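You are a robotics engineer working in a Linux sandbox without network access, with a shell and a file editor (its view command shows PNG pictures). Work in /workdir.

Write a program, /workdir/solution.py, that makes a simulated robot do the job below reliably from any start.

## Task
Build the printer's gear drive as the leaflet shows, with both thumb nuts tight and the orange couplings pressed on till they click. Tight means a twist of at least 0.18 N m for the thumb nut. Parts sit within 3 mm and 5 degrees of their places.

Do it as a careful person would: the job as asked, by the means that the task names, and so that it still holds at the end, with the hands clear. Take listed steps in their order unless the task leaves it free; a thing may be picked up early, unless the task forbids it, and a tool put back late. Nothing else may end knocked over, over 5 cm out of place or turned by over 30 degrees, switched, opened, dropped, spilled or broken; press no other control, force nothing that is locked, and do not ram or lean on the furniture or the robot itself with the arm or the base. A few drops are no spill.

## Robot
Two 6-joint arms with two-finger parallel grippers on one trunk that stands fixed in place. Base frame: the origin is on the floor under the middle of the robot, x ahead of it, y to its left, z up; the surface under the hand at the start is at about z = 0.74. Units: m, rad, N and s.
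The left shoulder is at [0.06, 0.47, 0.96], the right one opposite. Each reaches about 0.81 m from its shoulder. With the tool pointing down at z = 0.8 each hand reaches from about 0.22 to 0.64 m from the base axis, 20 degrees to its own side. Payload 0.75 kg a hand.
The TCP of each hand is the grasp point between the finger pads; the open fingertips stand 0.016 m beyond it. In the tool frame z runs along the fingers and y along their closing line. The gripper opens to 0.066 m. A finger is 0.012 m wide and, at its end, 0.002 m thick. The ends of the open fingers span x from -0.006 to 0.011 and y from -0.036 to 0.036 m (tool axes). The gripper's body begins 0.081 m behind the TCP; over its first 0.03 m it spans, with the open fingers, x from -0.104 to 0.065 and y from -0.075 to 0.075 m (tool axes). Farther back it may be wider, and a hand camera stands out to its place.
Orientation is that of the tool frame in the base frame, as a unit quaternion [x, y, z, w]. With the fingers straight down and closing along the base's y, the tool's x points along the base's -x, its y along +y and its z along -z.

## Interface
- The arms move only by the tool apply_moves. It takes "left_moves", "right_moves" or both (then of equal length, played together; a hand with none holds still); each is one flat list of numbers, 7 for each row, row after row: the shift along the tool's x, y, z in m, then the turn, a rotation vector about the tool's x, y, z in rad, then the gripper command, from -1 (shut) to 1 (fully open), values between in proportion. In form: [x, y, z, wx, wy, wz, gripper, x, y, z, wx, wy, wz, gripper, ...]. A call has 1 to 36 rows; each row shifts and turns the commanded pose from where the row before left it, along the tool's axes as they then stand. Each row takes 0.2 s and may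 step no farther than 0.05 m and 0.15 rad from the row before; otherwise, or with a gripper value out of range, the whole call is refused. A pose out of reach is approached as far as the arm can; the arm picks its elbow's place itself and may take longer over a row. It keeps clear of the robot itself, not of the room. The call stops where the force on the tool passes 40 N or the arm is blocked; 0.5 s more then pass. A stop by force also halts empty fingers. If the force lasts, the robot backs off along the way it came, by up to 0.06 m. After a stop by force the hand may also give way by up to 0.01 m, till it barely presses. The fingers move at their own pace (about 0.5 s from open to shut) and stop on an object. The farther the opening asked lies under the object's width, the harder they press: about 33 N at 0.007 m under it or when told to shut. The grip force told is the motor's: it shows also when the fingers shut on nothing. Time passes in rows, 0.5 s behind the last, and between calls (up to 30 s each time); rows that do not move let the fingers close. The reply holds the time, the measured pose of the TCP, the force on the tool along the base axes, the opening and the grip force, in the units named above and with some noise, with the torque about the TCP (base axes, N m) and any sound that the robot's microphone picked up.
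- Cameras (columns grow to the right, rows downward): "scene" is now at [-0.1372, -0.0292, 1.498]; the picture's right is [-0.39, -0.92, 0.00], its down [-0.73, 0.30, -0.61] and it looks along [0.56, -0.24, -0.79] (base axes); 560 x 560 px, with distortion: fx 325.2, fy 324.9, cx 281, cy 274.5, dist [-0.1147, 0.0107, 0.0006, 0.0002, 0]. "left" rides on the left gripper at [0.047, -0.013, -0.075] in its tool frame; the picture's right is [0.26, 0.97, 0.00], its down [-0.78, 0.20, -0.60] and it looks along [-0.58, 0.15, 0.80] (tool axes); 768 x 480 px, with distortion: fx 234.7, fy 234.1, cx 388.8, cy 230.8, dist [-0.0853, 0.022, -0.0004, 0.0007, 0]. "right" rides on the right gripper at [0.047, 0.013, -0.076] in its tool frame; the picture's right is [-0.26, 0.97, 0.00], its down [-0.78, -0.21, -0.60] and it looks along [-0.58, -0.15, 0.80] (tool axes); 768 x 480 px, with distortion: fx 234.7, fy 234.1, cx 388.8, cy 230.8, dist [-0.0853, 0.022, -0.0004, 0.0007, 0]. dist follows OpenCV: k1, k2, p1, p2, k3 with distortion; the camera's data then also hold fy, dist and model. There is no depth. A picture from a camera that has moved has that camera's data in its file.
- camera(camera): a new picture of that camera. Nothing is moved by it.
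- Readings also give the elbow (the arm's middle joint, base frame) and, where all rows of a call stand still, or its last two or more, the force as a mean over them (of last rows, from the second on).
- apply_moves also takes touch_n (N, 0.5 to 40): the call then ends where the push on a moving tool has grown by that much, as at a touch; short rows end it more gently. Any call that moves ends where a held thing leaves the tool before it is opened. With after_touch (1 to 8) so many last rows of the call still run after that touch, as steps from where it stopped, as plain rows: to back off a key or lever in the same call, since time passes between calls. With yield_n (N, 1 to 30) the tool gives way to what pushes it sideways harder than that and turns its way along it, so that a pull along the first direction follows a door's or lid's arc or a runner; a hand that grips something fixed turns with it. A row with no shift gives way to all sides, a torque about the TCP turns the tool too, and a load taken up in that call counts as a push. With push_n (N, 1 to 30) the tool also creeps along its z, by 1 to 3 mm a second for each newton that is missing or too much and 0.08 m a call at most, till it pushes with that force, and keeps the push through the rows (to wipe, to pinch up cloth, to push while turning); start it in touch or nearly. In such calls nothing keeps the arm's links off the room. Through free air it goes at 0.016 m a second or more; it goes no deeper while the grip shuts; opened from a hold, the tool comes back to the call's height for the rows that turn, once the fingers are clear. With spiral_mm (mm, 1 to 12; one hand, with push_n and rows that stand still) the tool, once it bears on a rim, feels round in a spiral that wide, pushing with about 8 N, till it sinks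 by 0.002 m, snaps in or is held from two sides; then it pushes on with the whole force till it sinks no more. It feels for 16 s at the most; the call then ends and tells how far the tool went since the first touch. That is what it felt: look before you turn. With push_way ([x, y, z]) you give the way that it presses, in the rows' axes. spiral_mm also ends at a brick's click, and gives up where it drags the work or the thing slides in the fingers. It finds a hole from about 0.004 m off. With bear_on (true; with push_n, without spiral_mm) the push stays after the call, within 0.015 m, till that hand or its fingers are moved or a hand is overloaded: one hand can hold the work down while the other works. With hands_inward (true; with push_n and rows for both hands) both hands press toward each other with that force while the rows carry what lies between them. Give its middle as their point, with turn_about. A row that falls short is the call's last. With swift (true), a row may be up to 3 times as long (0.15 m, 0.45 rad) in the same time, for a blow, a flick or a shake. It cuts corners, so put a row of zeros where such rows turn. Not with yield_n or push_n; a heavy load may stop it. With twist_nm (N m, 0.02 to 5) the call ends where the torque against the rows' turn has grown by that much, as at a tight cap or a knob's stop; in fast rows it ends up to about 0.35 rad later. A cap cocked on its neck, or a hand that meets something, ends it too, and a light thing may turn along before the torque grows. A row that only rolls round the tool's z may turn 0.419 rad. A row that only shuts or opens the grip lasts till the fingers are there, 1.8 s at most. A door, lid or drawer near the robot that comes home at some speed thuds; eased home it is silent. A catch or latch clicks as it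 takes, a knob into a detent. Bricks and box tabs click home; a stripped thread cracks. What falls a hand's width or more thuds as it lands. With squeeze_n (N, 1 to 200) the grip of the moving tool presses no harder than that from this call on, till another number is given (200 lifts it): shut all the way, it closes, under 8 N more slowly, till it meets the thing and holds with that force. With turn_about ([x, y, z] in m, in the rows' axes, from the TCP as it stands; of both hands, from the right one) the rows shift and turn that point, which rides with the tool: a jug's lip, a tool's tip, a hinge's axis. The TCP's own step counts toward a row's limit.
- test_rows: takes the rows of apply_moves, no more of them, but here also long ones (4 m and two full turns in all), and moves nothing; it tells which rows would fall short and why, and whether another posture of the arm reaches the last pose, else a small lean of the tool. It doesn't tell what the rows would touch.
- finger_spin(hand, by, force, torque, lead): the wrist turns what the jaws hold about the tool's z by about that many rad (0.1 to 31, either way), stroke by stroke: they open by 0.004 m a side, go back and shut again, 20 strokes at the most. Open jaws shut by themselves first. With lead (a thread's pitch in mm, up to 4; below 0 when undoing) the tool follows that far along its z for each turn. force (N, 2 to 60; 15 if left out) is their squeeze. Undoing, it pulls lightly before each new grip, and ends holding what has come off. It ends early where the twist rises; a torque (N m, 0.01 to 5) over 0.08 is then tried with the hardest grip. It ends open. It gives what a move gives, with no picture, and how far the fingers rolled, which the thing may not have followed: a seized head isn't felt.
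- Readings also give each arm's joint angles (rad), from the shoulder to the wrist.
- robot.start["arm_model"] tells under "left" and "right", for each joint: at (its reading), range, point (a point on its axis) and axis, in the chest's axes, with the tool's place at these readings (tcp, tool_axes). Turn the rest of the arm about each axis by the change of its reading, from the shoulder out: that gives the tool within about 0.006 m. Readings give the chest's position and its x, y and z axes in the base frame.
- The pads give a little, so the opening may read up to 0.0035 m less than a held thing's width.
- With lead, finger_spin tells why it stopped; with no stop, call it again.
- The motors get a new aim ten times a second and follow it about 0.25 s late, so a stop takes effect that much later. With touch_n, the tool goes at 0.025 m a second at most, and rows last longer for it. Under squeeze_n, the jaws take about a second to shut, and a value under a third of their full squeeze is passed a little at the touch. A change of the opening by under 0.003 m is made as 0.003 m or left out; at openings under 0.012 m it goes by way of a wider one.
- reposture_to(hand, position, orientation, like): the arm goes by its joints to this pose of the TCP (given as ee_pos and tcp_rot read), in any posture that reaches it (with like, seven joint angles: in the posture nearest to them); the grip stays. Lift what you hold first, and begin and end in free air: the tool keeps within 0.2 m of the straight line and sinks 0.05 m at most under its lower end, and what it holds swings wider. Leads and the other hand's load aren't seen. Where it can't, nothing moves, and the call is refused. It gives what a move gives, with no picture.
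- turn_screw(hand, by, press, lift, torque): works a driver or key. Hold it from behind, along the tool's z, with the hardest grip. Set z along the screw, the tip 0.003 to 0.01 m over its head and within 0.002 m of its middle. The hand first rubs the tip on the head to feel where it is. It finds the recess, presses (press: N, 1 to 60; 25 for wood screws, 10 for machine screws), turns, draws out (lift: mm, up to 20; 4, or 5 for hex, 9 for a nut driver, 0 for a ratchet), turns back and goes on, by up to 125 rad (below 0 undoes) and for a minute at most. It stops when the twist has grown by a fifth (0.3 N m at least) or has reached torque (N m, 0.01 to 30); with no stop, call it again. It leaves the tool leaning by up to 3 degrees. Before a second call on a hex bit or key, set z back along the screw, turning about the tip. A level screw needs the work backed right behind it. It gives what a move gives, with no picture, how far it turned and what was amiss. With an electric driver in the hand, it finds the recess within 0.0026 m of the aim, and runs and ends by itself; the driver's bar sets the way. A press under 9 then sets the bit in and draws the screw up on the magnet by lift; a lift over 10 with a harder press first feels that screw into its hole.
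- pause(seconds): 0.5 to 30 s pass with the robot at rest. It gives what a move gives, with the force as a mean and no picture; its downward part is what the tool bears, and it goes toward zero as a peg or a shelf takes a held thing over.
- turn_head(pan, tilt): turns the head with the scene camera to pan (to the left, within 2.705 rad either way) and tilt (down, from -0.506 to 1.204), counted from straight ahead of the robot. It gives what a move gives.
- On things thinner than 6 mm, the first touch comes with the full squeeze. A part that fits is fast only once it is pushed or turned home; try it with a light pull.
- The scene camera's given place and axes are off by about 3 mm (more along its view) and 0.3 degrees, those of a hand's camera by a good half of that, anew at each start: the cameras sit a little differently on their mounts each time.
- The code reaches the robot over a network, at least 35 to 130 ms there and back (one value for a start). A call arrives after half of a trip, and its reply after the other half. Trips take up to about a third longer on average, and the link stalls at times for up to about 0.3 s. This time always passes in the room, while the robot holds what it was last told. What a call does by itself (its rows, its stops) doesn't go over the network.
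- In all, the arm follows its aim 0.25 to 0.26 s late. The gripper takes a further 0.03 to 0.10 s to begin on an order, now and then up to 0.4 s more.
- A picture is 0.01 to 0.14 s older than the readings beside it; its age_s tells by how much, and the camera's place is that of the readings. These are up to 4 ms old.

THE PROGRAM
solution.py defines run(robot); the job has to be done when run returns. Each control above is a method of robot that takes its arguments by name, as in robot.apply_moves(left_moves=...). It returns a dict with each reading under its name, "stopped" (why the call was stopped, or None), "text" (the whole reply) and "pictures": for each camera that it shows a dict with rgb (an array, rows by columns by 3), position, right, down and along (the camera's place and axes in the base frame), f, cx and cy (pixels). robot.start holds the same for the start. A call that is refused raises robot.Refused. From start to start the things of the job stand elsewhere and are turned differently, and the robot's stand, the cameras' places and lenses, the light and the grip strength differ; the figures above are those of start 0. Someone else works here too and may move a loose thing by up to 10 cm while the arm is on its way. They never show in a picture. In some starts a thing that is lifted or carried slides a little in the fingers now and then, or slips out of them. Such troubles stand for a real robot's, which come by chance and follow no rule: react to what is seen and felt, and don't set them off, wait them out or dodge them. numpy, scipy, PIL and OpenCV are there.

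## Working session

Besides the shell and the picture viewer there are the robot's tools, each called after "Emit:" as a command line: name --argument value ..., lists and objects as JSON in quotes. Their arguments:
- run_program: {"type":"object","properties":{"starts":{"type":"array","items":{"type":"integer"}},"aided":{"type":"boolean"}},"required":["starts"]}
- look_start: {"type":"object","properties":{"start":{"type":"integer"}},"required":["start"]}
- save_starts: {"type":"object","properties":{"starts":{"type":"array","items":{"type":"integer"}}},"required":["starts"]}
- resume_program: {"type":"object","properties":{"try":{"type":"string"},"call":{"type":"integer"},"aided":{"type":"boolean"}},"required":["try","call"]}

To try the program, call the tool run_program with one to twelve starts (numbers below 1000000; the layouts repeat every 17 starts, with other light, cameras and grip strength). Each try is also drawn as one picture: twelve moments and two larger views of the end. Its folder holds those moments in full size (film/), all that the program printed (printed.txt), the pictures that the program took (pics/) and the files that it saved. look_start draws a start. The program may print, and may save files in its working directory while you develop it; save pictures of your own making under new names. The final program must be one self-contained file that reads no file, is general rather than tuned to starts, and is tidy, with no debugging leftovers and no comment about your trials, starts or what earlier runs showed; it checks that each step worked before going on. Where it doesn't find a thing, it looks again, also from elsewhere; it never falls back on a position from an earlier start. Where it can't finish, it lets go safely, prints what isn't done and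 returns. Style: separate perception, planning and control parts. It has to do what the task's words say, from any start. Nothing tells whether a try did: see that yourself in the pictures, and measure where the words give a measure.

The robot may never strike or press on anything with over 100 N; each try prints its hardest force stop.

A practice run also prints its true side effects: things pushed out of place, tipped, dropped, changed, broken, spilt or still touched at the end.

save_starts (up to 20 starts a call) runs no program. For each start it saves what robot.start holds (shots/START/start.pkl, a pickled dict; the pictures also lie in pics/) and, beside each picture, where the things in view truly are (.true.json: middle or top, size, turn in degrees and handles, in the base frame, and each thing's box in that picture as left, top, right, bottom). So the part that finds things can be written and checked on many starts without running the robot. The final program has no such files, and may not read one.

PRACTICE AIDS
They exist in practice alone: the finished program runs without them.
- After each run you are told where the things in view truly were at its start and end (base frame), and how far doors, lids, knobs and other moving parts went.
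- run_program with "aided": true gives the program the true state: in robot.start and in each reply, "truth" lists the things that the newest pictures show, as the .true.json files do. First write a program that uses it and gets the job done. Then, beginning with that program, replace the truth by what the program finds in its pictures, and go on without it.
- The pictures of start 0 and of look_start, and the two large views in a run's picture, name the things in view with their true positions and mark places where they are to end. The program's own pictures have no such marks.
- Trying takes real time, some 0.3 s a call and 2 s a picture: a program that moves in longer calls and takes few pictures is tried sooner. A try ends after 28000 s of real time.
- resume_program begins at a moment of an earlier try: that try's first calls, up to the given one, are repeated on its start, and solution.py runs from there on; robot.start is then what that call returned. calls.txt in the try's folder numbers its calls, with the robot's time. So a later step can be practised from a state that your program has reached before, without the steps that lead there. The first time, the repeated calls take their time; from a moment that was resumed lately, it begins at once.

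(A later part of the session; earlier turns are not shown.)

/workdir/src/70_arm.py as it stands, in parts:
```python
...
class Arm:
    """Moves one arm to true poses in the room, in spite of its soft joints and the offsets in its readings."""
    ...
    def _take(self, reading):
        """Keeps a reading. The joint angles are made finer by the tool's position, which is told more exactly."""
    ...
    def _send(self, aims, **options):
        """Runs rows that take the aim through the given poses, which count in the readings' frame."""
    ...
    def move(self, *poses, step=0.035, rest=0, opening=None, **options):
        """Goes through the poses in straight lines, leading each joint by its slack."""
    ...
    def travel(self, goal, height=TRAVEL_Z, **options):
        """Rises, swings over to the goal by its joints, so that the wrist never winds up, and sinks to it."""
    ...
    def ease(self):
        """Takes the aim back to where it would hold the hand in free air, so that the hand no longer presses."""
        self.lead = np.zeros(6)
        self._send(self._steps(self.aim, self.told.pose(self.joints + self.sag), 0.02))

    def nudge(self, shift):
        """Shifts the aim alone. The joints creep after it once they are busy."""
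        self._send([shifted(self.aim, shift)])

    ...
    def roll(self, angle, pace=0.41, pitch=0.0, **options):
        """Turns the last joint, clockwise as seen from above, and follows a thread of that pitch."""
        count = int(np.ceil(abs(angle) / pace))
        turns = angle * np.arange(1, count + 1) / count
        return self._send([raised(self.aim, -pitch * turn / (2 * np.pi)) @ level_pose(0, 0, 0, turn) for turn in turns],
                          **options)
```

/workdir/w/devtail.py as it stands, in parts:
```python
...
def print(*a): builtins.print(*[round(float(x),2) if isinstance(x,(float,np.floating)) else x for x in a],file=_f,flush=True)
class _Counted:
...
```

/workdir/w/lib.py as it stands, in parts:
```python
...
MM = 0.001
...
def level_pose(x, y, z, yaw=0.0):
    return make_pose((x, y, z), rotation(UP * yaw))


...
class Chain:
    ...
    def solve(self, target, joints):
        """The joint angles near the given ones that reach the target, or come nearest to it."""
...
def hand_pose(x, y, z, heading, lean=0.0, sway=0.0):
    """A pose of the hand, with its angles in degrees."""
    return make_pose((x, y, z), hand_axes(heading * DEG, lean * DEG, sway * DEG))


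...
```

```bash
cd /workdir && diff runs/018_start201/solution.py runs/019_start206/solution.py | awk '/screw_on|start_nut|regrip|nut/{f=1} {print}' | tail -150
```

```text
>         cover = self.locate_cover(view, seat, 2 * MM, 0.02, (6, 3, 2, 2))
1827c1937,1938
<         rubs = [(0, 0, 0), (0, 0, 0.6), (0, 0, -0.6), (1.5, 0, 0), (0, 1.5, 0), (-1.5, 0, 0), (0, -1.5, 0)]
---
>         rubs = [(0, 0, 0), (0, 2, 0), (0, -2, 0), (2, 0, 0), (-2, 0, 0), (0, 0, 1), (0, 0, -1),
>                 (2, 2, 0), (-2, -2, 0), (2, -2, 0), (-2, 2, 0)]
1832c1943
<             if hold.offset_from(seat)[2] < level + 2 * MM:
---
>             if hold.offset_from(seat)[2] < level + 3 * MM:
1840,1852c1951,1965
<         self.fetch(NUT)
<         hold, arm = self.hold, self.hold.arm
<         stud, _ = self.engage(seat, [(4.5 * MM, 0.8 * MM)])
<         dev_look(self, make_pose(np.r_[seat.place, seat.pin_top] * MM))  # dev
<         hold.refuge = None
<         to_go = (seat.pin_top - seat.foot) * MM + hold.offset_from(stud)[2]
<         for stroke in range(self.MOST_STROKES):
<             begin = arm.joints[5]
<             tight = self.turn_nut(pace=0.41 if to_go > 3 * MM else 0.17)
<             to_go -= (arm.joints[5] - begin) / (2 * np.pi) * THREAD_PITCH
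<             print('   stroke', stroke, to_go / MM, hold.offset_from(stud) / MM, arm.force, arm.twist, arm.opening / MM, tight)  # dev
<             if tight or stroke == 0:
<                 arm.ease()
---
>         arm, plate = self.use("right"), self.left_on(seat)
>         if plate is None:
>             self.fetch(NUT)
>             rest = self.start_nut(seat)
>             to_go = self.hold.offset_from(rest)[2]
>             tight = self.turn_nut(self.FAST_PACE)
>             arm.push(self.STARTING_PUSH * UP, rest[:3, 3])
>             to_go -= THREAD_PITCH
>         else:
>             rest, to_go, tight = plate @ seat.pose, 2 * MM, False
>             self.close_on(arm, NUT, self.stance_at(seat).on(NUT, rest[:3, 3] + UP * to_go))
>             self.hold = Hold(arm, NUT, inverse(arm.pose) @ raised(rest, to_go), None)
>             arm.ease()
>         for _ in range(self.MOST_STROKES):
>             print('   stroke', to_go / MM, self.hold.offset_from(rest) / MM, arm.force, arm.twist, arm.opening / MM, tight)  # dev
1855,1863c1968,1970
<             arm.set_opening(NUT.grip_width + RELEASE_PLAY)
<             arm.roll(-self.STROKE_START - arm.joints[5])
<             excess = hold.offset_from(stud)[2] - max(to_go, 0) + (seat.pin_top - seat.foot) * MM
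<             if abs(excess) > 2 * MM:
<                 arm.move(raised(arm.pose, -excess))
<                 print('   regrip', excess / MM, hold.offset_from(stud) / MM)  # dev
<             arm.set_opening(0)
<             if abs(arm.opening + PAD_GIVE - NUT.grip_width) > 4 * MM:
<                 raise Trouble(f"the {seat.name} came off its stud")
---
>             self.regrip_nut(max(to_go, 0) + MM - self.hold.offset_from(rest)[2])
>             tight = self.turn_nut(self.FAST_PACE if to_go > 2.5 * MM else self.SLOW_PACE)
>             to_go -= (arm.joints[5] + self.STROKE_START) / (2 * np.pi) * THREAD_PITCH
1866c1973,2006
<         self.leave_seated(seat)
---
>         self.let_go(APPROACH_PLAY)
>         self.confirm(seat)
> 
>     def start_nut(self, seat):
>         """Turns the nut backward on its stud under a light push, so that it settles. Gives its final frame."""
>         hold, arm = self.hold, self.hold.arm
>         for _ in range(3):
>             stud, _ = self.engage(seat, [(4.5 * MM, 0.5 * MM)])
>             dev_look(self, make_pose(np.r_[seat.place, seat.pin_top] * MM))  # dev
>             arm.ease()
>             arm.push(-self.STARTING_PUSH * UP, stud[:3, 3])
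>             arm.roll(-self.STROKE_START - arm.joints[5])
>             offset = hold.offset_from(stud)
>             print('   started', offset / MM, arm.force)  # dev
>             if offset[2] < -1.5 * MM and np.linalg.norm(offset[:2]) < 7 * MM:
>                 hold.refuge = None
>                 return raised(stud, (seat.foot - seat.pin_top) * MM)
>             arm.ease()
>             arm.move(raised(arm.pose, 20 * MM))
>         raise Trouble(f"the {seat.name} did not settle on its stud")
> 
>     def regrip_nut(self, rise):
>         """Lets the nut go, turns the wrist back and takes it again, that much higher."""
>         arm = self.hold.arm
>         wanted = arm.pose[:3, 3] + UP * rise
>         arm.set_opening(NUT.grip_width + APPROACH_PLAY)
>         arm.roll(-self.STROKE_START - arm.joints[5])
>         miss = wanted - arm.pose[:3, 3]
>         print('   regrip', miss / MM)  # dev
>         if np.abs(miss).max() > 1.5 * MM:
>             arm.nudge(0.7 * miss)
>         arm.set_opening(0)
>         if abs(arm.opening + PAD_GIVE - NUT.grip_width) > 4 * MM:
>             raise Trouble("the nut came off its stud")
1888,1900c2028,2062
<         """Sets a coupling on its shaft, and presses ever harder till it clicks."""
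<         self.fetch(COUPLING)
<         hold, arm = self.hold, self.hold.arm
<         shaft, _ = self.engage(seat, [(5 * MM, 0.8 * MM)])
<         dev_look(self, make_pose(np.r_[seat.place, seat.pin_top] * MM))  # dev
<         for _ in range(9):
<             arm.push(-3.5 * UP, shaft[:3, 3])
<             print('   press', hold.offset_from(shaft) / MM, arm.force, arm.heard)  # dev
<             if "snap" in arm.heard or "click" in arm.heard:
<                 hold.refuge = None
<                 arm.ease()
<                 return self.leave_seated(seat)
<         raise Trouble(f"the {seat.name} did not click")
---
>         """Presses a coupling onto its shaft till it clicks: in the grip, or else from above with the shut fingers."""
>         arm, plate = self.use("right"), self.left_on(seat)
>         if plate is None:
>             self.fetch(COUPLING)
>             shaft, _ = self.engage(seat, [(5 * MM, 0.8 * MM)])
>             self.hold.refuge = None
>             clicked = self.press_till_click(shaft[:3, 3], DEV_FORCE or 23)
>             self.let_go(RELEASE_PLAY)
>             if clicked:
>                 return self.confirm(seat)
>             plate = self.inspect(seat)
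>             if plate is None:
>                 raise Trouble(f"the {seat.name} is not on its shaft")
>         top = (plate @ seat.pose)[:3, 3] + UP * (COUPLING.height + 3 * MM)
>         goal = self.stance_at(seat).on(COUPLING, top - UP * COUPLING.tip_height * MM)
>         arm.set_opening(0)
>         for height in (12 * MM, 6 * MM, 3 * MM, -MM):
>             arm.move(raised(goal, height), step=5 * MM)
>             print('   onto', pose_error(goal, arm.pose)[:3] / MM, arm.force)  # dev
>         clicked = self.press_till_click(top, 32)
>         arm.move(raised(arm.pose, 20 * MM))
>         if not clicked:
>             raise Trouble(f"the {seat.name} did not click")
>         self.confirm(seat)
> 
>     def press_till_click(self, point, most_force):
>         arm, clicked = self.arms["right"], False
>         for _ in range(14):
>             arm.push(-3.5 * UP, point)
>             print('   press', (arm.pose[:3, 3] - point) / MM, arm.force, arm.heard)  # dev
>             clicked = "snap" in arm.heard or "click" in arm.heard
>             if clicked or arm.force[2] > most_force:
>                 break
>         arm.ease()
>         return clicked
1968a2131
>     globals()['DEV_FORCE']=11 if int(robot.start['left_ee_pos'][0]*1e4)%3==0 else 0
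1993c2156
<     f=fit_plate(v,inverse(v.pose)@plate,spread_information([.001,.001,.0005],[.003,.003,.005]),(4,3,2,2),a.cover_mask(v))
---
>     f=fit_plate(v,inverse(v.pose)@plate,spread_information([.001,.001,.0005],[.003,.003,.005]),(4,3,2,2),a.clutter(v))
1994a2158,2159
> 
> DEV_FORCE=0
```

```bash
cd /workdir && grep -l finger_spin runs/*/solution.py w/*.py 2>/dev/null | head; ls runs | tr '\n' ' '; for r in 018_start201 018_start204 018_start205 018_start203; do echo == $r; grep -A45 "^thumb nut at the pinion's end [0-9]" runs/$r/out.txt | grep -E "held|engage|devlook|stroke|regrip|nip|thumb" | cut -c1-150 | head -32; done
```

```text
runs/010_start0/solution.py
runs/010_start17/solution.py
w/e5.py
002_start0 003_start0 003_start11 004_start0 004_start11 005_start0 005_start11 006_start0 006_start11 007_start0 008_start0 009_start0 009_start17 010_start0 010_start17 011_start0 012_start0 013_start0 013_start5 013_start9 014_start9 015_start101 015_start102 015_start103 015_start104 015_start105 015_start106 015_start107 015_start108 015_start109 016_start110 016_start111 016_start112 016_start113 016_start114 016_start115 016_start116 016_start117 017_start0 017_start1 018_start200 018_start201 018_start202 018_start203 018_start204 018_start205 019_start206 019_start207 019_start208 019_start209 019_start210 019_start211 019_start212 019_start213 019_start214 019_start215 019_start216 019_start220 == 018_start201
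thumb nut at the pinion's end 532.2
 pick right thumb nut [ 586.23 -376.39] 10.03 0.0 18.67 532.2
   held [ 1.25  0.43 21.13] 22 35 [-1.47 -0.29 21.29] 24 24 [-1.02 -0.38 21.29]
   engage [0.01 0.36 2.85] [-0.64 -0.01 -3.59] [-3.1 -3.3  2.6]
   devlook 24 24 [-0.58  0.27 -2.52] [-0.6   0.25 -2.52]
   stroke 0 5.39 [-0.18 -0.76 -4.92] [1.2 0.7 2.2] 0.02 24.2 False
   stroke 1 4.54 [ 0.66 -0.18 -4.54] [4.4 3.6 3.3] -0.02 24.8 False
   stroke 2 3.68 [-0.42 -0.07 -5.4 ] [-2.4 -0.9 -0.1] 0.04 24.6 False
   stroke 3 2.82 [-0.05  0.02 -7.2 ] [3.1 3.9 2.4] 0.01 24.2 False
   stroke 4 1.96 [ 0.61  0.26 -8.14] [-8.8 -6.8  0.7] 0.12 24.7 False
   stroke 5 1.11 [ 0.37  0.3  -8.94] [11.1  8.8  2.8] 0.0 25.0 False
   stroke 6 0.25 [ 0.11 -0.03 -8.86] [ 2.1  1.3 -0.3] 0.02 24.2 False
   stroke 7 -0.61 [ 0.45  0.17 -9.15] [6.3 5.5 0.7] 0.02 24.2 False
   nip -2.52 0.1 24.7
   nip -2.5 0.16 24.6
   nip -2.46 0.12 24.2
   nip -2.42 0.16 24.2
   nip -2.4 0.3 24.2
   nip -2.36 0.23 24.2
   nip -2.33 0.34 24.2
   nip -2.29 0.27 24.2
   nip -2.26 0.27 24.2
   nip -2.23 0.37 24.2
   nip -2.19 0.32 24.2
   nip -2.15 0.37 24.2
   nip -2.13 0.42 24.2
   nip -2.09 0.45 24.2
   stroke 8 -0.74 [-0.71  0.89 -9.4 ] [-3.1 -2.3 -0.4] 0.45 24.2 True
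thumb nut at the other end 674.7
 pick left thumb nut [405.92  95.79] -47.01 0.0 70.2 436.2
== 018_start204
thumb nut at the pinion's end 506.9
 pick right thumb nut [ 244.35 -285.01] 165.4 0.0 9.6 506.9
   held [-0.49 -1.04 18.55] 18 33 [ 0.99 -0.09 18.75] 24 24 [ 0.6  -0.17 18.75]
   engage [ 0.18 -0.39  5.25] [-1.21  0.51 -2.58] [-2.3 -1.3  6. ]
   devlook 24 24 [-0.17  0.75  3.24] [-0.19  0.81  3.24]
   stroke 0 6.5 [-0.87  0.37 -5.09] [2.6 2.1 8.8] 0.03 24.1 False
   regrip -2.3 [-0.35  0.08 -4.51]
   stroke 1 5.64 [-0.66 -0.31 -4.19] [-2.2 -1.1 -2.1] 0.07 24.6 False
   stroke 2 4.79 [-1.85  1.15 -3.11] [0.9 2.4 0.2] 0.02 24.8 False
   stroke 3 3.93 [-2.31  1.55 -3.03] [-2.8 -1.9 -0.1] 0.03 24.4 False
   regrip 2.87 [ -0.09   0.03 -10.89]
   stroke 4 3.07 [  0.87  -1.75 -12.93] [-5.2 -4.4  8.5] 0.07 24.4 False
   regrip -7.22 [ 1.6   0.57 -8.26]
   stroke 5 2.22 [-0.59 -0.3  -7.63] [-1.9 -2.  -3.5] 0.02 24.6 False
   stroke 6 1.36 [-1.05 -0.16 -6.69] [ 2.3  1.9 -1.7] 0.13 24.8 False
   regrip 2.33 [-0.74  1.46 -7.4 ]
   nip 1.85 0.13 24.2
   nip 1.85 0.27 24.2
   nip 1.88 0.32 24.2
   nip 1.91 0.41 24.2
   nip 1.95 0.38 24.2
   nip 1.98 0.4 24.2
   nip 2.02 0.43 24.2
   stroke 7 0.58 [-0.91 -0.54 -9.49] [3.5 1.6 1.5] 0.43 24.2 True
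thumb nut at the other end 631.1
 pick left thumb nut [341.53  88.17] -54.2 0.0 85.49 369.1
 pick right thumb nut [318.95  30.3 ] 62.8 0.0 60.36 636.8
== 018_start205
thumb nut at the pinion's end 532.7
 pick right thumb nut [ 312.82 -115.22] 53.78 0.0 56.96 532.7
   held [ 0.41 -0.61 19.18] 18 33 [ 0.16 -0.13 19.35] 24 24 [ 0.33 -0.23 19.35]
   engage [ 0.38 -0.12  5.48] [ 0.98 -0.91 -3.64] [5.5 2.4 4.7]
   devlook 24 24 [ 1.6  -1.12 -1.26] [ 1.69 -1.21 -1.26]
   stroke 0 5.23 [-0.06 -1.66 -6.54] [-13.3  -5.9  -2.8] -0.04 24.1 False
   regrip -4.32 [ 2.16 -3.59 -5.71]
   stroke 1 4.37 [ 3.08 -3.78 -5.77] [ 4.4  1.5 -0.2] -0.06 24.4 False
   regrip 3.04 [ 1.1  -2.36 -4.85]
   stroke 2 3.51 [-0.24 -2.66 -7.23] [0.9 0.6 5.4] 0.04 24.8 False
   regrip -8.18 [ 0.93 -4.13 -4.64]
   stroke 3 2.66 [ 0.67 -4.9  -4.02] [-3.3 -0.5 -3.9] -0.06 24.8 False
   regrip 5.24 [ 0.54 -3.11 -6.67]
   stroke 4 1.8 [-1.71 -3.95 -8.1 ] [-7.8 -3.6  1.8] 0.02 24.1 False
   regrip -3.53 [ 1.84 -4.78 -8.06]
   stroke 5 0.94 [ 0.96 -6.08 -6.27] [-13.9  -5.7  -4.6] -0.02 24.4 False
   regrip 5.64 [ 0.13 -3.32 -7.94]
   stroke 6 0.09 [-2.27 -4.7  -9.71] [1.2 0.5 3.1] 0.07 24.4 False
   regrip -5.08 [ 1.35 -5.82 -8.79]
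   nip 2.01 -0.02 24.8
   nip 2.03 0.21 24.8
   nip 2.05 0.4 24.8
   nip 2.09 0.4 24.8
   stroke 7 -0.71 [ 0.44 -6.2  -8.14] [11.4  5.2  0.2] 0.4 24.8 True
thumb nut at the other end 657.0
 pick right thumb nut [ 287.83 -518.83] -11.85 0.0 23.45 657.0
   held [-0.67 -0.18 19.44] 18 32 [-1.12  0.01 19.7 ] 24 24 [-1.4   0.01 19.7 ]
== 018_start203
thumb nut at the pinion's end 568.9
 pick right thumb nut [ 424.51 -473.46] -0.57 0.0 77.6 568.9
   held [ 0.96  0.53 19.68] 21 34 [ 1.34  0.4  19.39] 24 24 [ 1.24 -0.08 19.39]
   engage [ 0.31 -0.33  6.48] [ 0.01  0.94 -1.44] [-0.9 -1.3  5.6]
   devlook 24 24 [0.83 1.44 1.59] [0.84 1.42 1.59]
   stroke 0 6.94 [ 2.81  3.32 -1.56] [ 1.1 -1.   6.4] 0.01 24.1 False
   stroke 1 6.08 [-5.77  1.73 -1.14] [1.9 3.2 0.9] -0.02 25.8 False
thumb nut at the pinion's end: the thumb nut at the pinion's end came off its stud
thumb nut at the pinion's end 659.2
 pick right thumb nut [407.79  27.79] 55.29 8.0 66.38 659.2
thumb nut at the pinion's end: the fingers met something above the thumb nut
thumb nut at the pinion's end 715.9
 pick left thumb nut [424.78  11.72] -41.37 0.0 16.26 687.9
thumb nut at the pinion's end: the thumb nut is not where it was seen
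thumb nut at the pinion's end 769.9
 pick left thumb nut [399.92  34.23] -51.93 0.0 15.74 741.7
 pick right thumb nut [359.55   0.08] 57.75 0.0 22.0 775.1
   held [ 0.1   0.64 18.78] 18 36 [ 0.24 -0.14 18.57] 24 24 [ 0.27 -0.12 18.57]
   engage [ 1.06 -0.07  1.08] [-1.65  0.37 -2.09] [3.1 2.3 4.4]
   devlook 24 24 [-0.86  0.81  2.13] [-0.85  0.83  2.13]
   stroke 0 6.36 [-0.33 -1.29 -6.47] [-0.8 -0.8  0.6] -0.02 24.7 False
   regrip -4.54 [-2.83 -3.67 -5.17]
   stroke 1 5.5 [-3.77 -0.73 -1.63] [15.5 13.3 -1.8] 0.02 24.8 False
   regrip 3.2 [-3.64 -1.48 -5.31]
thumb nut at the pinion's end: the thumb nut at the pinion's end came off its stud
Stopped: thumb nut at the pinion's end failed 4 times. Not done: thumb nut at the pinion's end; thumb nut at the other end; coupling of the black gear
```

```bash
cd /workdir && cat src/45_calibration.py; sed -n 60,169p src/20_geometry.py; cat w/build.py
```

```text
# ---- the arms' own errors

class Calibration:
    """How an arm truly stands, against its readings: its joints' offsets, its base's tilt and its camera's mount.

    Pictures cannot tell where the arm's base is. That is settled by the fingertips lying about where they are read.
    """

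    # Five joints, the camera's turn, the base's tilt, the base's height and the hand's shift on the wrist.
    SPREAD = np.r_[np.array([0.3, 0.3, 4.0, 2.5, 4.0, 0.15, 0.15, 0.15, 0.4, 0.4]) * DEG, 1.5 * MM, MM, MM]
    PLATE_SPREAD = np.array([0.05, 0.05, 0.3])
    REPEATABILITY = np.diag(np.r_[[0.5 * MM] * 3, [0.12 * DEG] * 3] ** 2)
    USUAL_REACH = 0.45

    def __init__(self, chain, mount):
        self.told_chain = chain
        self.told_mount = self.finger_mount = mount
        self.usual_pose = make_pose(chain.shoulder + (self.USUAL_REACH, 0, -0.16), hand_axes(0))
        self.usual_joints = chain.posture(self.usual_pose)
        self.prior = self.posterior = (0 * self.SPREAD, np.diag(1 / self.SPREAD))
        self.adopt(self.prior[0])

    def _model(self, values):
        chain = copy(self.told_chain)
        chain.rest = chain.rest - np.r_[0, values[:5]]
        base = raised(turn_about(chain.points[0], np.r_[values[8:10], 0]), values[10])
        chain.axes, chain.points = chain.axes @ base[:3, :3].T, transform(base, chain.points)
        chain.tool = base @ chain.tool @ make_pose(np.r_[values[11:13], 0])
        ahead, aside, _ = (chain.pose(self.usual_joints) - self.usual_pose)[:3, 3]
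        chain.rest[0] += aside / self.USUAL_REACH * chain.axes[0, 2]
        chain.points, chain.tool = chain.points - (ahead, 0, 0), shifted(chain.tool, (-ahead, 0, 0))
        return chain, turn_about(UP * FINGERTIP_Z, values[5:8]) @ self.finger_mount

    def adopt(self, values):
        self.values = values
        self.chain, self.mount = self._model(values)

    def place(self, view):
        view.pose = self.chain.pose(view.joints) @ self.mount

    def learn(self, sightings, plate):
        """Fits the offsets to sightings (view, fit) of a plate that stood still. Gives its pose and each miss."""
        whiteners = [np.linalg.cholesky(np.linalg.inv(
            np.linalg.inv(fit.information + spread_information(0.1, 1.0)) + self.REPEATABILITY)).T
            for _, fit in sightings]

        def moved_plate(values):
            return plate @ level_pose(*values[-3:-1], 0, values[-1])

        def misses(values):
            (chain, mount), place = self._model(values), moved_plate(values)
            rows = [whiten @ to_twist(inverse(chain.pose(view.joints) @ mount @ fit.pose) @ place)
                    for (view, fit), whiten in zip(sightings, whiteners)]
            return np.r_[np.ravel(rows), self.prior[1] @ (values[:-3] - self.prior[0]), values[-3:] / self.PLATE_SPREAD]

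        result = least_squares(misses, np.r_[self.values, np.zeros(3)], x_scale=0.01, max_nfev=8)
        self.adopt(result.x[:-3])
        covariance = np.linalg.inv(result.jac.T @ result.jac)[:-3, :-3]
        self.posterior = (self.values, np.linalg.cholesky(np.linalg.inv(covariance)).T)
        return moved_plate(result.x), np.linalg.norm(result.fun[:6 * len(sightings)].reshape(-1, 6), axis=1)


def calibrate(calibration, views):
    """Learns an arm's offsets from its pictures of the plate. Gives the plate's pose up to half a turn, or None."""
    plate, sightings = None, []
    for view in views:
        calibration.place(view)
        guess = find_sheet([view], PLATE_HALF, PLATE_Z) if plate is None else plate
        if guess is None:
            continue
        reaches = (20, 12, 6, 3, 2, 2) if len(sightings) < 2 else (10, 6, 3, 2, 2)
        fit = fit_plate(view, inverse(view.pose) @ guess, spread_information(0.03, 0.15), reaches)
        if fit.support > 0.75 and fit.inliers > 120:
            sightings.append((view, fit))
            plate, _ = calibration.learn(sightings, guess)
    while len(sightings) > 2:
        plate, misses = calibration.learn(sightings, plate)
        if misses.max() < 8:
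            calibration.prior = calibration.posterior
            for view in views:
                calibration.place(view)
            return plate
        del sightings[misses.argmax()]
    calibration.adopt(calibration.prior[0])
    return None
    return make_pose(pose[:3, 3] + shift, pose[:3, :3])


def raised(pose, height):
    return shifted(pose, UP * height)


def at_height(pose, z):
    return raised(pose, z - pose[2, 3])


def turn_about(point, rotvec):
    axes = rotation(rotvec)
    return make_pose(point - axes @ point, axes)


def turn_between(source, target):
    """The shortest rotation vector that takes one unit vector to another."""
    normal = np.cross(source, target)
    size = np.linalg.norm(normal)
    return normal if size < 1e-9 else normal / size * np.arctan2(size, source @ target)


def blend(start, end, share):
    turn = to_twist(inverse(start) @ end)[3:]
    return make_pose(start[:3, 3] + share * (end[:3, 3] - start[:3, 3]),
                     start[:3, :3] @ rotation(share * turn))


def circle(count):
    angles = np.arange(count) * 2 * np.pi / count
    return np.c_[np.cos(angles), np.sin(angles), np.zeros(count)]


def box_corners(xs, ys, zs):
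    return np.array([(x, y, z) for x in xs for y in ys for z in zs], float)


def heading_to(source, target):
    return np.arctan2(target[1] - source[1], target[0] - source[0])


def hand_axes(heading, lean=0.0, sway=0.0):
    """The axes of a hand that points down. Its camera faces the heading, and a lean swings its tips that way."""
    return rotation(UP * heading) @ rotation([0, -lean, 0]) @ rotation([sway, 0, 0]) @ np.diag([-1.0, 1, -1])


class Chain:
    """The kinematics of one arm, from the model that the robot tells."""

    JOINTS = [0, 1, 3, 4, 5, 6]
    BENT = np.array([0.0, 0.5, 1.3, 0.0, 1.2, 0.0])
    SPARE_STRETCH = 12 * MM

    def __init__(self, model, chest):
        self.rest = np.array(model["at"])[self.JOINTS]
        self.limits = np.array(model["range"])[self.JOINTS]
        self.axes = unit(np.array(model["axis"])[self.JOINTS]) @ chest[:3, :3].T
        self.points = transform(chest, np.array(model["point"])[self.JOINTS])
        self.tool = chest @ make_pose(model["tcp"], nearest_rotation(np.transpose(model["tool_axes"])))
        self.span = np.linalg.norm(self.points[[2, 4]] - self.points[[1, 2]], axis=1).sum() - self.SPARE_STRETCH
        self.hand_length = np.linalg.norm(self.tool[:3, 3] - self.points[4])

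    @property
    def shoulder(self):
        return self.points[1]

    def forward(self, joints):
        """The tool's pose, and its Jacobian in base axes."""
        pose, axes, points = np.eye(4), [], []
        for axis, point, angle in zip(self.axes, self.points, joints - self.rest):
            axes.append(pose[:3, :3] @ axis)
            points.append(transform(pose, point))
            pose = pose @ turn_about(point, axis * angle)
        pose = pose @ self.tool
        return pose, np.hstack([np.cross(axes, pose[:3, 3] - points), axes]).T

    def pose(self, joints):
        return self.forward(joints)[0]

    def solve(self, target, joints):
        """The joint angles near the given ones that reach the target, or come nearest to it."""
        joints = np.array(joints, float)
        for _ in range(40):
            pose, jacobian = self.forward(joints)
            miss = pose_error(target, pose)
            if np.abs(miss).max() < 1e-5:
                break
            step = np.linalg.solve(jacobian.T @ jacobian + 1e-5 * np.eye(6), jacobian.T @ miss)
            joints += step / max(1.0, np.abs(step).max() / 0.3)
        return joints

    def spare_reach(self, pose):
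        """How much farther the arm could stretch with its tool at this pose."""
        return self.span - np.linalg.norm(pose[:3, 3] - self.hand_length * pose[:3, 2] - self.shoulder)

    def posture(self, pose):
        """The joint angles for a pose, with the elbow up and the wrist least rolled."""
        azimuth = heading_to(self.shoulder, pose[:3, 3] - self.hand_length * pose[:3, 2])
        joints = self.BENT + [azimuth * self.axes[0, 2], 0, 0, 0, 0, 0]
        unrolled, jacobian = self.forward(joints)
        sine = np.cross(unrolled[:3, 1], pose[:3, 1]) @ jacobian[3:, 5]
        joints[5] = np.arctan2(sine, unrolled[:3, 1] @ pose[:3, 1])
        return self.solve(pose, joints)

    def within_reach(self, pose):
        """The pose, drawn in toward the shoulder as far as is needed to reach it."""
        wrist = pose[:3, 3] - self.hand_length * pose[:3, 2] - self.shoulder
        excess = np.linalg.norm(wrist[:2]) - np.sqrt(self.span ** 2 - wrist[2] ** 2)
        return shifted(pose, -max(excess, 0) * unit(wrist * [1, 1, 0]))
"""build.py final | build.py [resume=RUN:CALL] [last=N] [extra files]"""
import glob,sys,pickle,base64,zlib,re
text='\n\n\n'.join(open(f).read().strip('\n') for f in sorted(glob.glob('/workdir/src/*.py')))+'\n'
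clean=''.join(l for l in text.splitlines(True) if not l.rstrip().endswith('# dev'))
open('/workdir/w/lib.py','w').write(clean); open('/workdir/w/libd.py','w').write(text)
opt=dict(a.split('=') for a in sys.argv[1:] if '=' in a); files=[a for a in sys.argv[1:] if a.endswith('.py')]
if 'final' in sys.argv: out=clean
else:
    blob=''
    if 'resume' in opt:
        r,c=opt['resume'].split(':'); blob=base64.b64encode(zlib.compress(pickle.load(open(f'/workdir/runs/{r}/marks.pkl','rb'))[int(c)])).decode()
    out=text+f'\n\nRESUME={blob!r}\nLAST={opt.get("last",None)}\n'+open('/workdir/w/devtail.py').read()+''.join('\n\n'+open(f).read() for f in files)
open('/workdir/solution.py','w').write(out); compile(out,'solution.py','exec')
```

```bash
cd /workdir && grep -n -B12 -A22 finger_spin w/e5.py | cut -c1-220 | head -90; ls runs/010_start0; grep -n -i -B3 -A12 "spin" runs/010_start0/out.txt runs/010_start17/out.txt | cut -c1-330 | head -80
```

```text
5-    for z in(.026,.017,.008,.001):
6-        a.move(dtarget(plate,seat,held,yaw,z),step=.003); print('down',rel(a,plate,seat,held))
7-    a.set_opening(.024); a.move(raised(a.pose,.05)); a.look()
8-    seat=COUPLING_SEATS[1]; held=dpick(a,COUPLING,(.416,-.111),30); plate=dengage(a,plate,seat,held,yaw,.005,.001); a.look()
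9-    for f in range(7):
10-        J=a.chain.forward(a.joints)[1]; p=(a.pose@held)[:3,3]-a.pose[:3,3]; F=np.array([0,0,-3.5]); jsend(a,J.T@np.r_[F,np.cross(p,F)]/K,2)
11-        print('  push',f,rel(a,plate,seat,held),tail(a))
12-        if a.reading['stopped'] or 'click' in a.reading['text']: break
13-    dplate(a,plate); a._lose_aim(); a.move(a.pose)
14-    a.set_opening(.032); a.move(raised(a.pose,.05)); a.look()
15-    held=dpick(a,NUT,(.244,-.285),30,0); seat=NUT_SEATS[0]; plate=dengage(a,plate,seat,held,yaw,.004,.0005); a.look()
16-    for k in range(3):
17:        r=a._take(robot.finger_spin(hand='right',by=31,lead=1.0,torque=.25)); a._lose_aim(); print('spin',rel(a,plate,seat,held),r['stopped'],tail(a)); dplate(a,plate)
18-        if r['stopped']: break
19-    a.grip=.2; a.move(raised(a.pose,.05)); a.look(); a.move(tool_at(.40,-.25,.86,15,25)); a.look()
calls.txt
film
film.png
out.txt
pics
printed.txt
solution.py
runs/010_start0/out.txt-38- lifted 24 24 [ 0.18 -0.05 19.48] 0.0248
runs/010_start0/out.txt-39-  plate 260 298 [-0.25 -1.23 -0.66  0.55 -3.2   0.28]
runs/010_start0/out.txt-40- engage [ 0.32 -0.59 44.31] [ 0.03 -0.7  39.46 -0.08  0.23] [ 1.7  1.3 11.4]
runs/010_start0/out.txt:41:spin [-0.68  0.23 40.57  0.44  0.18] the arm has no room for the strokes clock: 149.9 | right_wrist_force: [0.0, -0.3, 0.3] | right_wrist_torque: [0.14, -0.18, 0.09] | right_width: 0.0252 | right_grip_force: 13.1 | right_elbow: [0.237, -0.33, 1.1659] | chest position: [0.0, -0.0001, 0.9601] | chest axe
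runs/010_start0/out.txt-42-  plate 204 205 [0.5  0.67 0.11 3.64 3.17 3.18]
--
runs/010_start17/out.txt-38- engage [ 0.03 -0.49 45.88] [ 1.37 -1.66 41.17 -0.14  0.51] [-8.2 -5.6 10.5]
runs/010_start17/out.txt-39-  plate 265 311 [-0.16  0.06 -0.07 -1.31  0.73 -0.7 ]
runs/010_start17/out.txt-40- engage [ 0.89 -1.11 41.76] [ 0.24 -0.22 38.41  0.05  0.1 ] [-7.1 -5.9  2.4]
runs/010_start17/out.txt:41:spin [ 0.35  3.38 14.95  0.62  0.17] None clock: 156.0 | right_wrist_force: [0.8, 0.9, 2.4] | right_mean force: [2.14, 2.15, 2.84] | right_wrist_torque: [0.0, 0.18, -0.08] | right_width: 0.0661 | right_grip_force: 0.0 | right_elbow: [0.2451, -0.3262, 1.156] | chest position: [0.0001, 0.0001, 0.96] | c
runs/010_start17/out.txt-42-  plate 187 198 [ 0.9   0.84  0.41  1.55  2.54 -2.88]
runs/010_start17/out.txt:43:spin [-0.09  1.64 15.1   0.82  0.52] the arm has no room for the strokes clock: 183.7 | right_wrist_force: [1.6, 3.0, -0.2] | right_wrist_torque: [-0.16, 0.11, 0.11] | right_width: 0.021 | right_grip_force: 16.2 | right_elbow: [0.2451, -0.3262, 1.156] | chest position: [0.0001, 0.0001, 0.96] | chest a
runs/010_start17/out.txt-44-  plate 118 121 [ 0.75  1.14 -0.2  -4.14  3.36 -7.57]
```

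```bash
cd /workdir && cat > w/e20.py <<'EOF'
def run(robot):
  try:
    a=Arm(_Counted(robot),'right'); t0=[0]
    def show(tag):
        q=a.told.solve(a.aim,a.joints)
        c=a.reading['clock']; print(f'{tag:16s}',(a.pose-goal)[:3,3]/MM,'q6 %.2f'%a.joints[5],'aim-q',(q-a.joints)/MM,'F',a.force,'dt %.1f'%(c-t0[0])); t0[0]=c
    for xy in((.47,-.2),(.38,-.42)):
        goal=hand_pose(*xy,.87,10)
        a.travel(goal,opening=.044); show('travel'); a.move(goal); show('move')
        a._take(robot.pause(seconds=4)); show('pause')
        a.ease(); show('ease')
        a.roll(2.5-a.joints[5]); show('roll+')
        for k in range(2):
            a.roll(-5.4); show('roll-'); a.roll(5.4); show('roll+')
        a.nudge(np.array([0,0,-3e-3])); show('nudge z-3')
        for k in range(4): a.roll(-1.35); show('roll-1/4')
        a.nudge(np.array([0,0,3e-3])); show('nudge z+3')
        for k in range(4): a.roll(1.35); show('roll+1/4')
        a.nudge(np.array([3e-3,0,0])); show('nudge x+3')
        for k in range(2): a.roll(-2.7); show('roll-1/2')
        a.nudge(np.array([-3e-3,0,0])); show('nudge x-3')
        for k in range(2): a.roll(2.7,.17); show('roll+slow')
        a.nudge(np.array([0,0,-3e-3])); show('nudge z-3')
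        for k in range(3): a._take(robot.pause(seconds=2)); show('pause')
        for k in range(2): a._send([a.aim]*10); show('still rows')
        for k in range(3): a._send([a.aim@level_pose(0,0,0,-.2),a.aim]*3); show('dither')
        a.roll(-a.joints[5]); show('roll0')
  except Exception: print(traceback.format_exc())
EOF
python3 w/build.py w/e20.py
```

```text
(no output)
```

Emit:
run_program --starts '[0]' --aided true

```text
start 0: the program ran to its end; ended at 141 s after 70 calls; force stops 0; side effects: none; picture: runs/020_start0/film.png
truly, at the start (base frame, m): drive plate middle [0.464, -0.285, 0.778], turned -78.0 degrees; white double gear middle [0.297, 0.155, 0.753], turned -144.0 degrees; black drum gear middle [0.294, -0.563, 0.749], turned 156.0 degrees; yellow idler gear middle [0.449, 0.099, 0.749], turned 86.0 degrees; tall blue gear middle [0.392, -0.651, 0.753], turned 91.0 degrees; red double gear middle [0.586, -0.491, 0.753], turned 102.0 degrees; green fuser gear middle [0.501, -0.06, 0.749], turned -156.0 degrees; yellow idler gear middle [0.462, -0.459, 0.749], turned 85.0 degrees; gear cover middle [0.325, -0.264, 0.745], turned -87.0 degrees; brass spacer middle [0.49, 0.091, 0.755], turned 125.0 degrees; brass spacer middle [0.329, -0.068, 0.755], turned 129.0 degrees; thumb nut middle [0.339, 0.086, 0.747], turned -6.0 degrees; drive coupling middle [0.416, -0.111, 0.749], turned 46.0 degrees; thumb nut middle [0.244, -0.285, 0.747], turned 0.0 degrees; drive coupling middle [0.268, -0.625, 0.749], turned -152.0 degrees; leaflet middle [0.735, -0.213, 0.873], turned -91.0 degrees
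truly, at the end (base frame, m): drive plate middle [0.464, -0.285, 0.778], turned -78.0 degrees; white double gear middle [0.297, 0.155, 0.753], turned -144.0 degrees; black drum gear middle [0.294, -0.563, 0.749], turned 156.0 degrees; yellow idler gear middle [0.449, 0.099, 0.749], turned 86.0 degrees; tall blue gear middle [0.392, -0.651, 0.753], turned 91.0 degrees; red double gear middle [0.586, -0.491, 0.753], turned 102.0 degrees; green fuser gear middle [0.501, -0.06, 0.749], turned -156.0 degrees; yellow idler gear middle [0.462, -0.459, 0.749], turned 85.0 degrees; gear cover middle [0.325, -0.264, 0.745], turned -87.0 degrees; brass spacer middle [0.49, 0.091, 0.755], turned 125.0 degrees; brass spacer middle [0.329, -0.068, 0.755], turned 129.0 degrees; thumb nut middle [0.339, 0.086, 0.747], turned -6.0 degrees; drive coupling middle [0.416, -0.111, 0.749], turned 46.0 degrees; thumb nut middle [0.244, -0.285, 0.747], turned 0.0 degrees; drive coupling middle [0.268, -0.625, 0.749], turned -152.0 degrees; leaflet middle [0.735, -0.213, 0.873], turned -91.0 degrees
```

```bash
cd /workdir && cat runs/020_start0/out.txt | cut -c1-170
```

```text
travel           [-2.42 -0.81 -3.78] q6 0.40 aim-q [-2.86 10.94 -5.   -0.08  1.73  0.02] F [-2.4 -0.6  4. ] dt 2.0
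move             [0.51 0.88 1.52] q6 0.41 aim-q [ -2.6  -16.05  -5.54  -8.19  -2.35   3.05] F [-0.1 -0.4 -3.9] dt 1.0
pause            [1.67 0.96 2.61] q6 0.41 aim-q [ -1.93 -15.26  -3.01  -6.93  -1.51   4.05] F [ 1.4  2.4 -2.4] dt 4.5
ease             [2.06 1.16 2.73] q6 0.41 aim-q [ -0.27  -1.76 -10.11  -2.55   6.45   2.02] F [ 1.2  0.9 -0.3] dt 0.8
roll+            [2.28 1.28 4.12] q6 2.49 aim-q [-0.3  -2.01 -4.69 -2.35 -0.54  7.79] F [-9.  -4.6 -1.2] dt 1.8
roll-            [3.48 2.28 6.3 ] q6 -2.90 aim-q [-0.36 -2.09  3.2  -3.11 -4.77 -1.94] F [2.  0.1 1.5] dt 3.3
roll+            [3.98 2.78 6.2 ] q6 2.50 aim-q [-0.53 -2.05  2.76 -3.43 -0.63  5.78] F [-3.4 -2.2  0.4] dt 3.4
roll-            [3.51 2.1  6.  ] q6 -2.89 aim-q [-0.07 -2.13  2.18 -3.   -3.56 -5.93] F [-1.7 -1.7 -0.1] dt 3.4
roll+            [3.09 1.98 5.91] q6 2.50 aim-q [-0.55 -2.39  2.35 -2.44 -5.78  5.79] F [-3.7 -3.4  0.2] dt 3.4
nudge z-3        [3.47 2.17 5.92] q6 2.50 aim-q [ -0.46   1.11   6.9   -2.41 -12.14   3.79] F [-1.9 -2.7  0.7] dt 0.7
roll-1/4         [4.5  2.59 5.52] q6 1.15 aim-q [-0.17  1.    5.64 -2.04 -4.71 -2.21] F [-3.5 -1.9  0.9] dt 1.4
roll-1/4         [4.21 2.6  5.42] q6 -0.20 aim-q [-0.13  0.87  5.51 -3.02 -5.64 -0.75] F [2.  1.5 2.4] dt 1.5
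roll-1/4         [4.31 2.1  5.22] q6 -1.55 aim-q [ 0.26  0.37  5.69 -1.57 -6.63 -1.56] F [-0.3 -0.8  1.1] dt 1.5
roll-1/4         [4.39 2.29 5.02] q6 -2.90 aim-q [-0.16  0.71  4.37 -1.03 -3.92 -1.93] F [-1.  -0.1  1.8] dt 1.5
nudge z+3        [4.51 2.61 4.52] q6 -2.90 aim-q [ 0.15 -3.42 -0.84 -2.92  7.22 -0.93] F [ 2.5  1.7 -0.2] dt 0.8
roll+1/4         [3.25 1.77 5.13] q6 -1.56 aim-q [ 0.39 -3.33  1.21 -3.52 -3.54 11.44] F [-1.4 -0.9  1.7] dt 1.4
roll+1/4         [3.3  1.89 5.23] q6 -0.21 aim-q [ 0.03 -3.31  1.53 -2.96 -3.54 11.24] F [1.8 1.3 0.6] dt 1.3
roll+1/4         [3.2  1.79 5.23] q6 1.15 aim-q [-0.25 -3.18  1.29 -2.06 -3.91  1.79] F [-9.  -6.  -1.7] dt 1.5
roll+1/4         [3.8  2.09 5.32] q6 2.50 aim-q [-0.04 -3.16  1.6  -2.24 -1.05  5.78] F [-0.7  0.1 -1.5] dt 1.4
nudge x+3        [4.2  2.49 6.82] q6 2.50 aim-q [-3.55  5.41 -8.14 -2.28  0.34  0.45] F [-11.4  -7.7  -1.4] dt 0.7
roll-1/2         [5.33 2.8  7.7 ] q6 -0.20 aim-q [-2.07  2.26  0.5  -4.22 -5.85 -4.1 ] F [-3.3 -2.2  1. ] dt 2.0
roll-1/2         [7.19 3.18 7.72] q6 -2.89 aim-q [-1.84  1.57  1.72 -1.13  1.4  -7.27] F [4.6 3.4 2.3] dt 2.0
nudge x-3        [5.08 1.77 4.22] q6 -2.90 aim-q [ 1.52 -6.77  4.01 -1.16  1.31 -0.93] F [7.4 6.  0.5] dt 0.9
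roll+slow        [3.41 1.58 4.1 ] q6 -0.21 aim-q [ 1.18 -5.93  2.12 -4.28 -3.69  8.24] F [ 0.5  1.2 -0.2] dt 3.7
roll+slow        [3.99 1.87 4.31] q6 2.50 aim-q [ 1.07 -6.35  3.61 -3.59 -2.59  3.79] F [ 3.4  2.8 -0.3] dt 3.8
nudge z-3        [4.82 2.49 3.9 ] q6 2.50 aim-q [ 0.95 -2.34  5.73 -3.62 -2.32  3.78] F [7.8 4.8 2.1] dt 0.8
pause            [4.51 2.28 3.5 ] q6 2.50 aim-q [ 0.96 -2.28  4.23 -3.62 -1.95  3.78] F [6.5 3.9 2. ] dt 2.5
pause            [4.33 2.1  3.47] q6 2.50 aim-q [ 1.06 -1.16  2.15 -3.59 -0.5   3.78] F [5.4 3.  1.4] dt 2.6
pause            [4.23 2.   3.18] q6 2.50 aim-q [ 1.11 -1.58  1.85 -3.57 -0.54  3.78] F [4.2 3.3 1.2] dt 2.5
still rows       [4.11 1.88 3.08] q6 2.50 aim-q [ 1.16 -1.2   0.82 -3.55  0.04  3.79] F [3.5 2.  0.7] dt 2.6
still rows       [4.01 1.88 2.98] q6 2.50 aim-q [ 1.06 -1.3   0.65 -3.58 -0.05  3.79] F [ 3.6  1.5 -0.6] dt 2.6
dither           [3.8  1.77 2.99] q6 2.49 aim-q [ 1.02 -1.47  0.99 -3.6  -1.7  10.79] F [-4.2 -1.9 -0.9] dt 1.8
dither           [3.78 1.56 3.8 ] q6 2.50 aim-q [ 0.99 -2.14  5.09 -2.62 -8.33  5.79] F [-11.3  -8.6  -1.1] dt 1.7
dither           [4.19 1.97 3.8 ] q6 2.49 aim-q [ 1.11 -2.1   5.   -3.57 -5.41  7.79] F [-2.7 -1.3  0.4] dt 1.8
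roll0            [3.83 1.89 3.8 ] q6 0.02 aim-q [ 1.06 -2.41  5.55 -4.15 -7.83 -7.82] F [-2.3 -1.7  1.8] dt 2.0
travel           [ 0.2   1.07 -2.19] q6 -0.04 aim-q [ -1.96   3.82  10.58 -12.06  -5.51   8.19] F [1.4 0.7 5.3] dt 2.4
move             [ 0.19 -0.01  1.38] q6 -0.01 aim-q [ -1.82 -15.72   7.55 -12.14   3.35   4.17] F [10.7  0.7 -4.1] dt 0.7
pause            [-0.77 -0.2   1.28] q6 -0.01 aim-q [ -1.72 -14.15   5.03 -12.09   2.59   4.17] F [ 8.3  1.8 -4.9] dt 4.6
ease             [-0.58 -0.2   1.19] q6 -0.01 aim-q [ 0.6  -9.45  5.56 -9.53 -1.89  5.17] F [7.9 1.1 0.2] dt 0.8
roll+            [-1.14  0.29  0.94] q6 2.49 aim-q [  0.07  -8.41   3.08 -12.05  -0.03  17.48] F [ 7.8  0.6 -5. ] dt 1.9
roll-            [-1.33  0.99  0.24] q6 -2.90 aim-q [ -1.78  -8.77   0.61 -12.86   4.51   1.06] F [ 7.6  2.  -2.3] dt 3.4
roll+            [-2.15  0.4   0.84] q6 2.49 aim-q [ -1.39  -6.49   0.07 -10.78   0.01  13.48] F [ 6.2  1.8 -1.8] dt 3.4
roll-            [-2.1  0.7  1. ] q6 -2.90 aim-q [ -1.75  -5.65  -0.4  -11.85   0.99   1.06] F [ 1.9  1.1 -4.2] dt 3.4
roll+            [-2.14  0.6   1.23] q6 2.49 aim-q [ -1.48  -5.21  -0.02 -11.83  -0.18  15.48] F [ 7.   1.1 -2.2] dt 3.3
nudge z-3        [-0.62  1.27  1.22] q6 2.50 aim-q [ -2.55   1.45   3.52 -12.42  -1.89   5.6 ] F [7.1 0.3 1.2] dt 0.8
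roll-1/4         [-0.7   0.99  1.11] q6 1.15 aim-q [ -1.98   1.64   2.81 -11.86  -1.24   0.55] F [ 2.4  0.4 -0.2] dt 1.5
roll-1/4         [-0.78  0.99  1.1 ] q6 -0.19 aim-q [ -1.93   1.8    2.55 -12.06  -1.19  -0.56] F [3.2 0.2 0.7] dt 1.3
roll-1/4         [-1.12  0.59  0.72] q6 -1.54 aim-q [ -1.55   1.26   1.69 -10.7   -1.29  -3.12] F [3.7 0.3 0.7] dt 1.4
roll-1/4         [-1.02  0.8   0.62] q6 -2.90 aim-q [ -1.59   1.13   1.46 -11.85  -0.12   6.19] F [ 1.1  0.5 -0.4] dt 1.5
nudge z+3        [-2.49  0.8   0.98] q6 -2.90 aim-q [ -1.76  -4.12  -2.56 -12.85   2.64   9.06] F [ 0.9  0.8 -4.1] dt 0.7
roll+1/4         [-2.67  0.38  1.06] q6 -1.56 aim-q [ -0.07  -3.85  -2.55 -13.87   1.27  17.74] F [ 4.1  1.7 -2. ] dt 1.4
roll+1/4         [-3.18  0.17  1.16] q6 -0.21 aim-q [ -0.44  -3.6   -2.45 -12.24  -1.73  18.31] F [ 3.7  0.1 -2.2] dt 1.4
roll+1/4         [-3.19  0.07  1.26] q6 1.14 aim-q [ -0.68  -3.35  -2.38 -11.14  -2.09  11.43] F [ 8.1  0.6 -2.4] dt 1.3
roll+1/4         [-2.92  0.3   1.32] q6 2.49 aim-q [ -1.45  -3.1   -2.48 -10.81  -0.51  12.48] F [ 6.4  1.7 -1.9] dt 1.4
nudge x+3        [-2.82  0.26  1.42] q6 2.49 aim-q [ -2.35   5.34 -13.45 -11.48   2.4   11.  ] F [-5.4 -0.5 -0.3] dt 0.8
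roll-1/2         [-0.49  0.57  2.99] q6 -0.19 aim-q [ -1.83   3.88  -4.87 -12.17  -1.64  -2.18] F [-6.1 -0.7 -1.7] dt 2.0
roll-1/2         [0.78 0.77 3.12] q6 -2.90 aim-q [ -1.87   3.11  -3.35 -12.13   2.24   0.57] F [1.8 1.  1.4] dt 1.9
nudge x-3        [0.17 1.15 2.52] q6 -2.90 aim-q [ -1.2   -5.12   5.22 -13.55   1.59   7.05] F [ 6.9  1.9 -1. ] dt 0.8
roll+slow        [-0.79  0.58  2.4 ] q6 -0.21 aim-q [ -0.13  -4.59   4.04 -13.09  -1.59  11.31] F [ 1.6 -0.4 -1. ] dt 3.8
roll+slow        [-1.01  0.78  2.2 ] q6 2.49 aim-q [ -0.31  -4.41   2.96 -14.23  -0.56  13.48] F [ 1.9  0.1 -1.5] dt 3.7
nudge z-3        [-0.4   0.79  2.19] q6 2.49 aim-q [ -0.1    2.27   6.5  -14.2   -7.28  13.6 ] F [2.2 0.1 3.5] dt 0.8
pause            [-0.71  0.78  1.89] q6 2.49 aim-q [ -0.21   2.44   5.01 -14.26  -6.04  13.6 ] F [1.6 0.1 2.5] dt 2.6
pause            [-0.83  0.68  1.43] q6 2.49 aim-q [ -0.02   1.23   4.74 -14.16  -5.65  13.6 ] F [1.9 1.3 3.1] dt 2.5
pause            [-1.04  0.68  1.24] q6 2.49 aim-q [ -0.09   1.12   4.08 -14.2   -5.39  13.6 ] F [ 0.2 -0.6  2.5] dt 2.6
still rows       [-1.15  0.68  1.05] q6 2.49 aim-q [ -0.13   0.69   3.87 -14.21  -5.32  13.6 ] F [ 0.6 -0.4  2.1] dt 2.6
still rows       [-1.21  0.59  0.93] q6 2.49 aim-q [  0.06   1.01   2.94 -14.12  -4.05  13.6 ] F [ 0.6 -0.2  1.4] dt 2.5
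dither           [-0.64  0.87  0.83] q6 2.49 aim-q [ -0.42   1.29   2.08 -14.35   0.53  13.6 ] F [ 2.2  0.  -0.4] dt 1.8
dither           [-1.04  0.77  0.74] q6 2.49 aim-q [ -0.33   1.05   2.04 -14.31  -1.38  13.6 ] F [ 2.5  0.1 -0.2] dt 1.8
dither           [-0.73  0.89  0.63] q6 2.49 aim-q [  0.27   1.09   1.51 -16.02   1.27  13.6 ] F [ 4.3  1.2 -0.3] dt 1.8
roll0            [-0.9   0.66  0.52] q6 0.02 aim-q [ -0.5    1.22   0.9  -13.12   1.36  -2.71] F [ 0.8 -0.3 -0.6] dt 2.1
```

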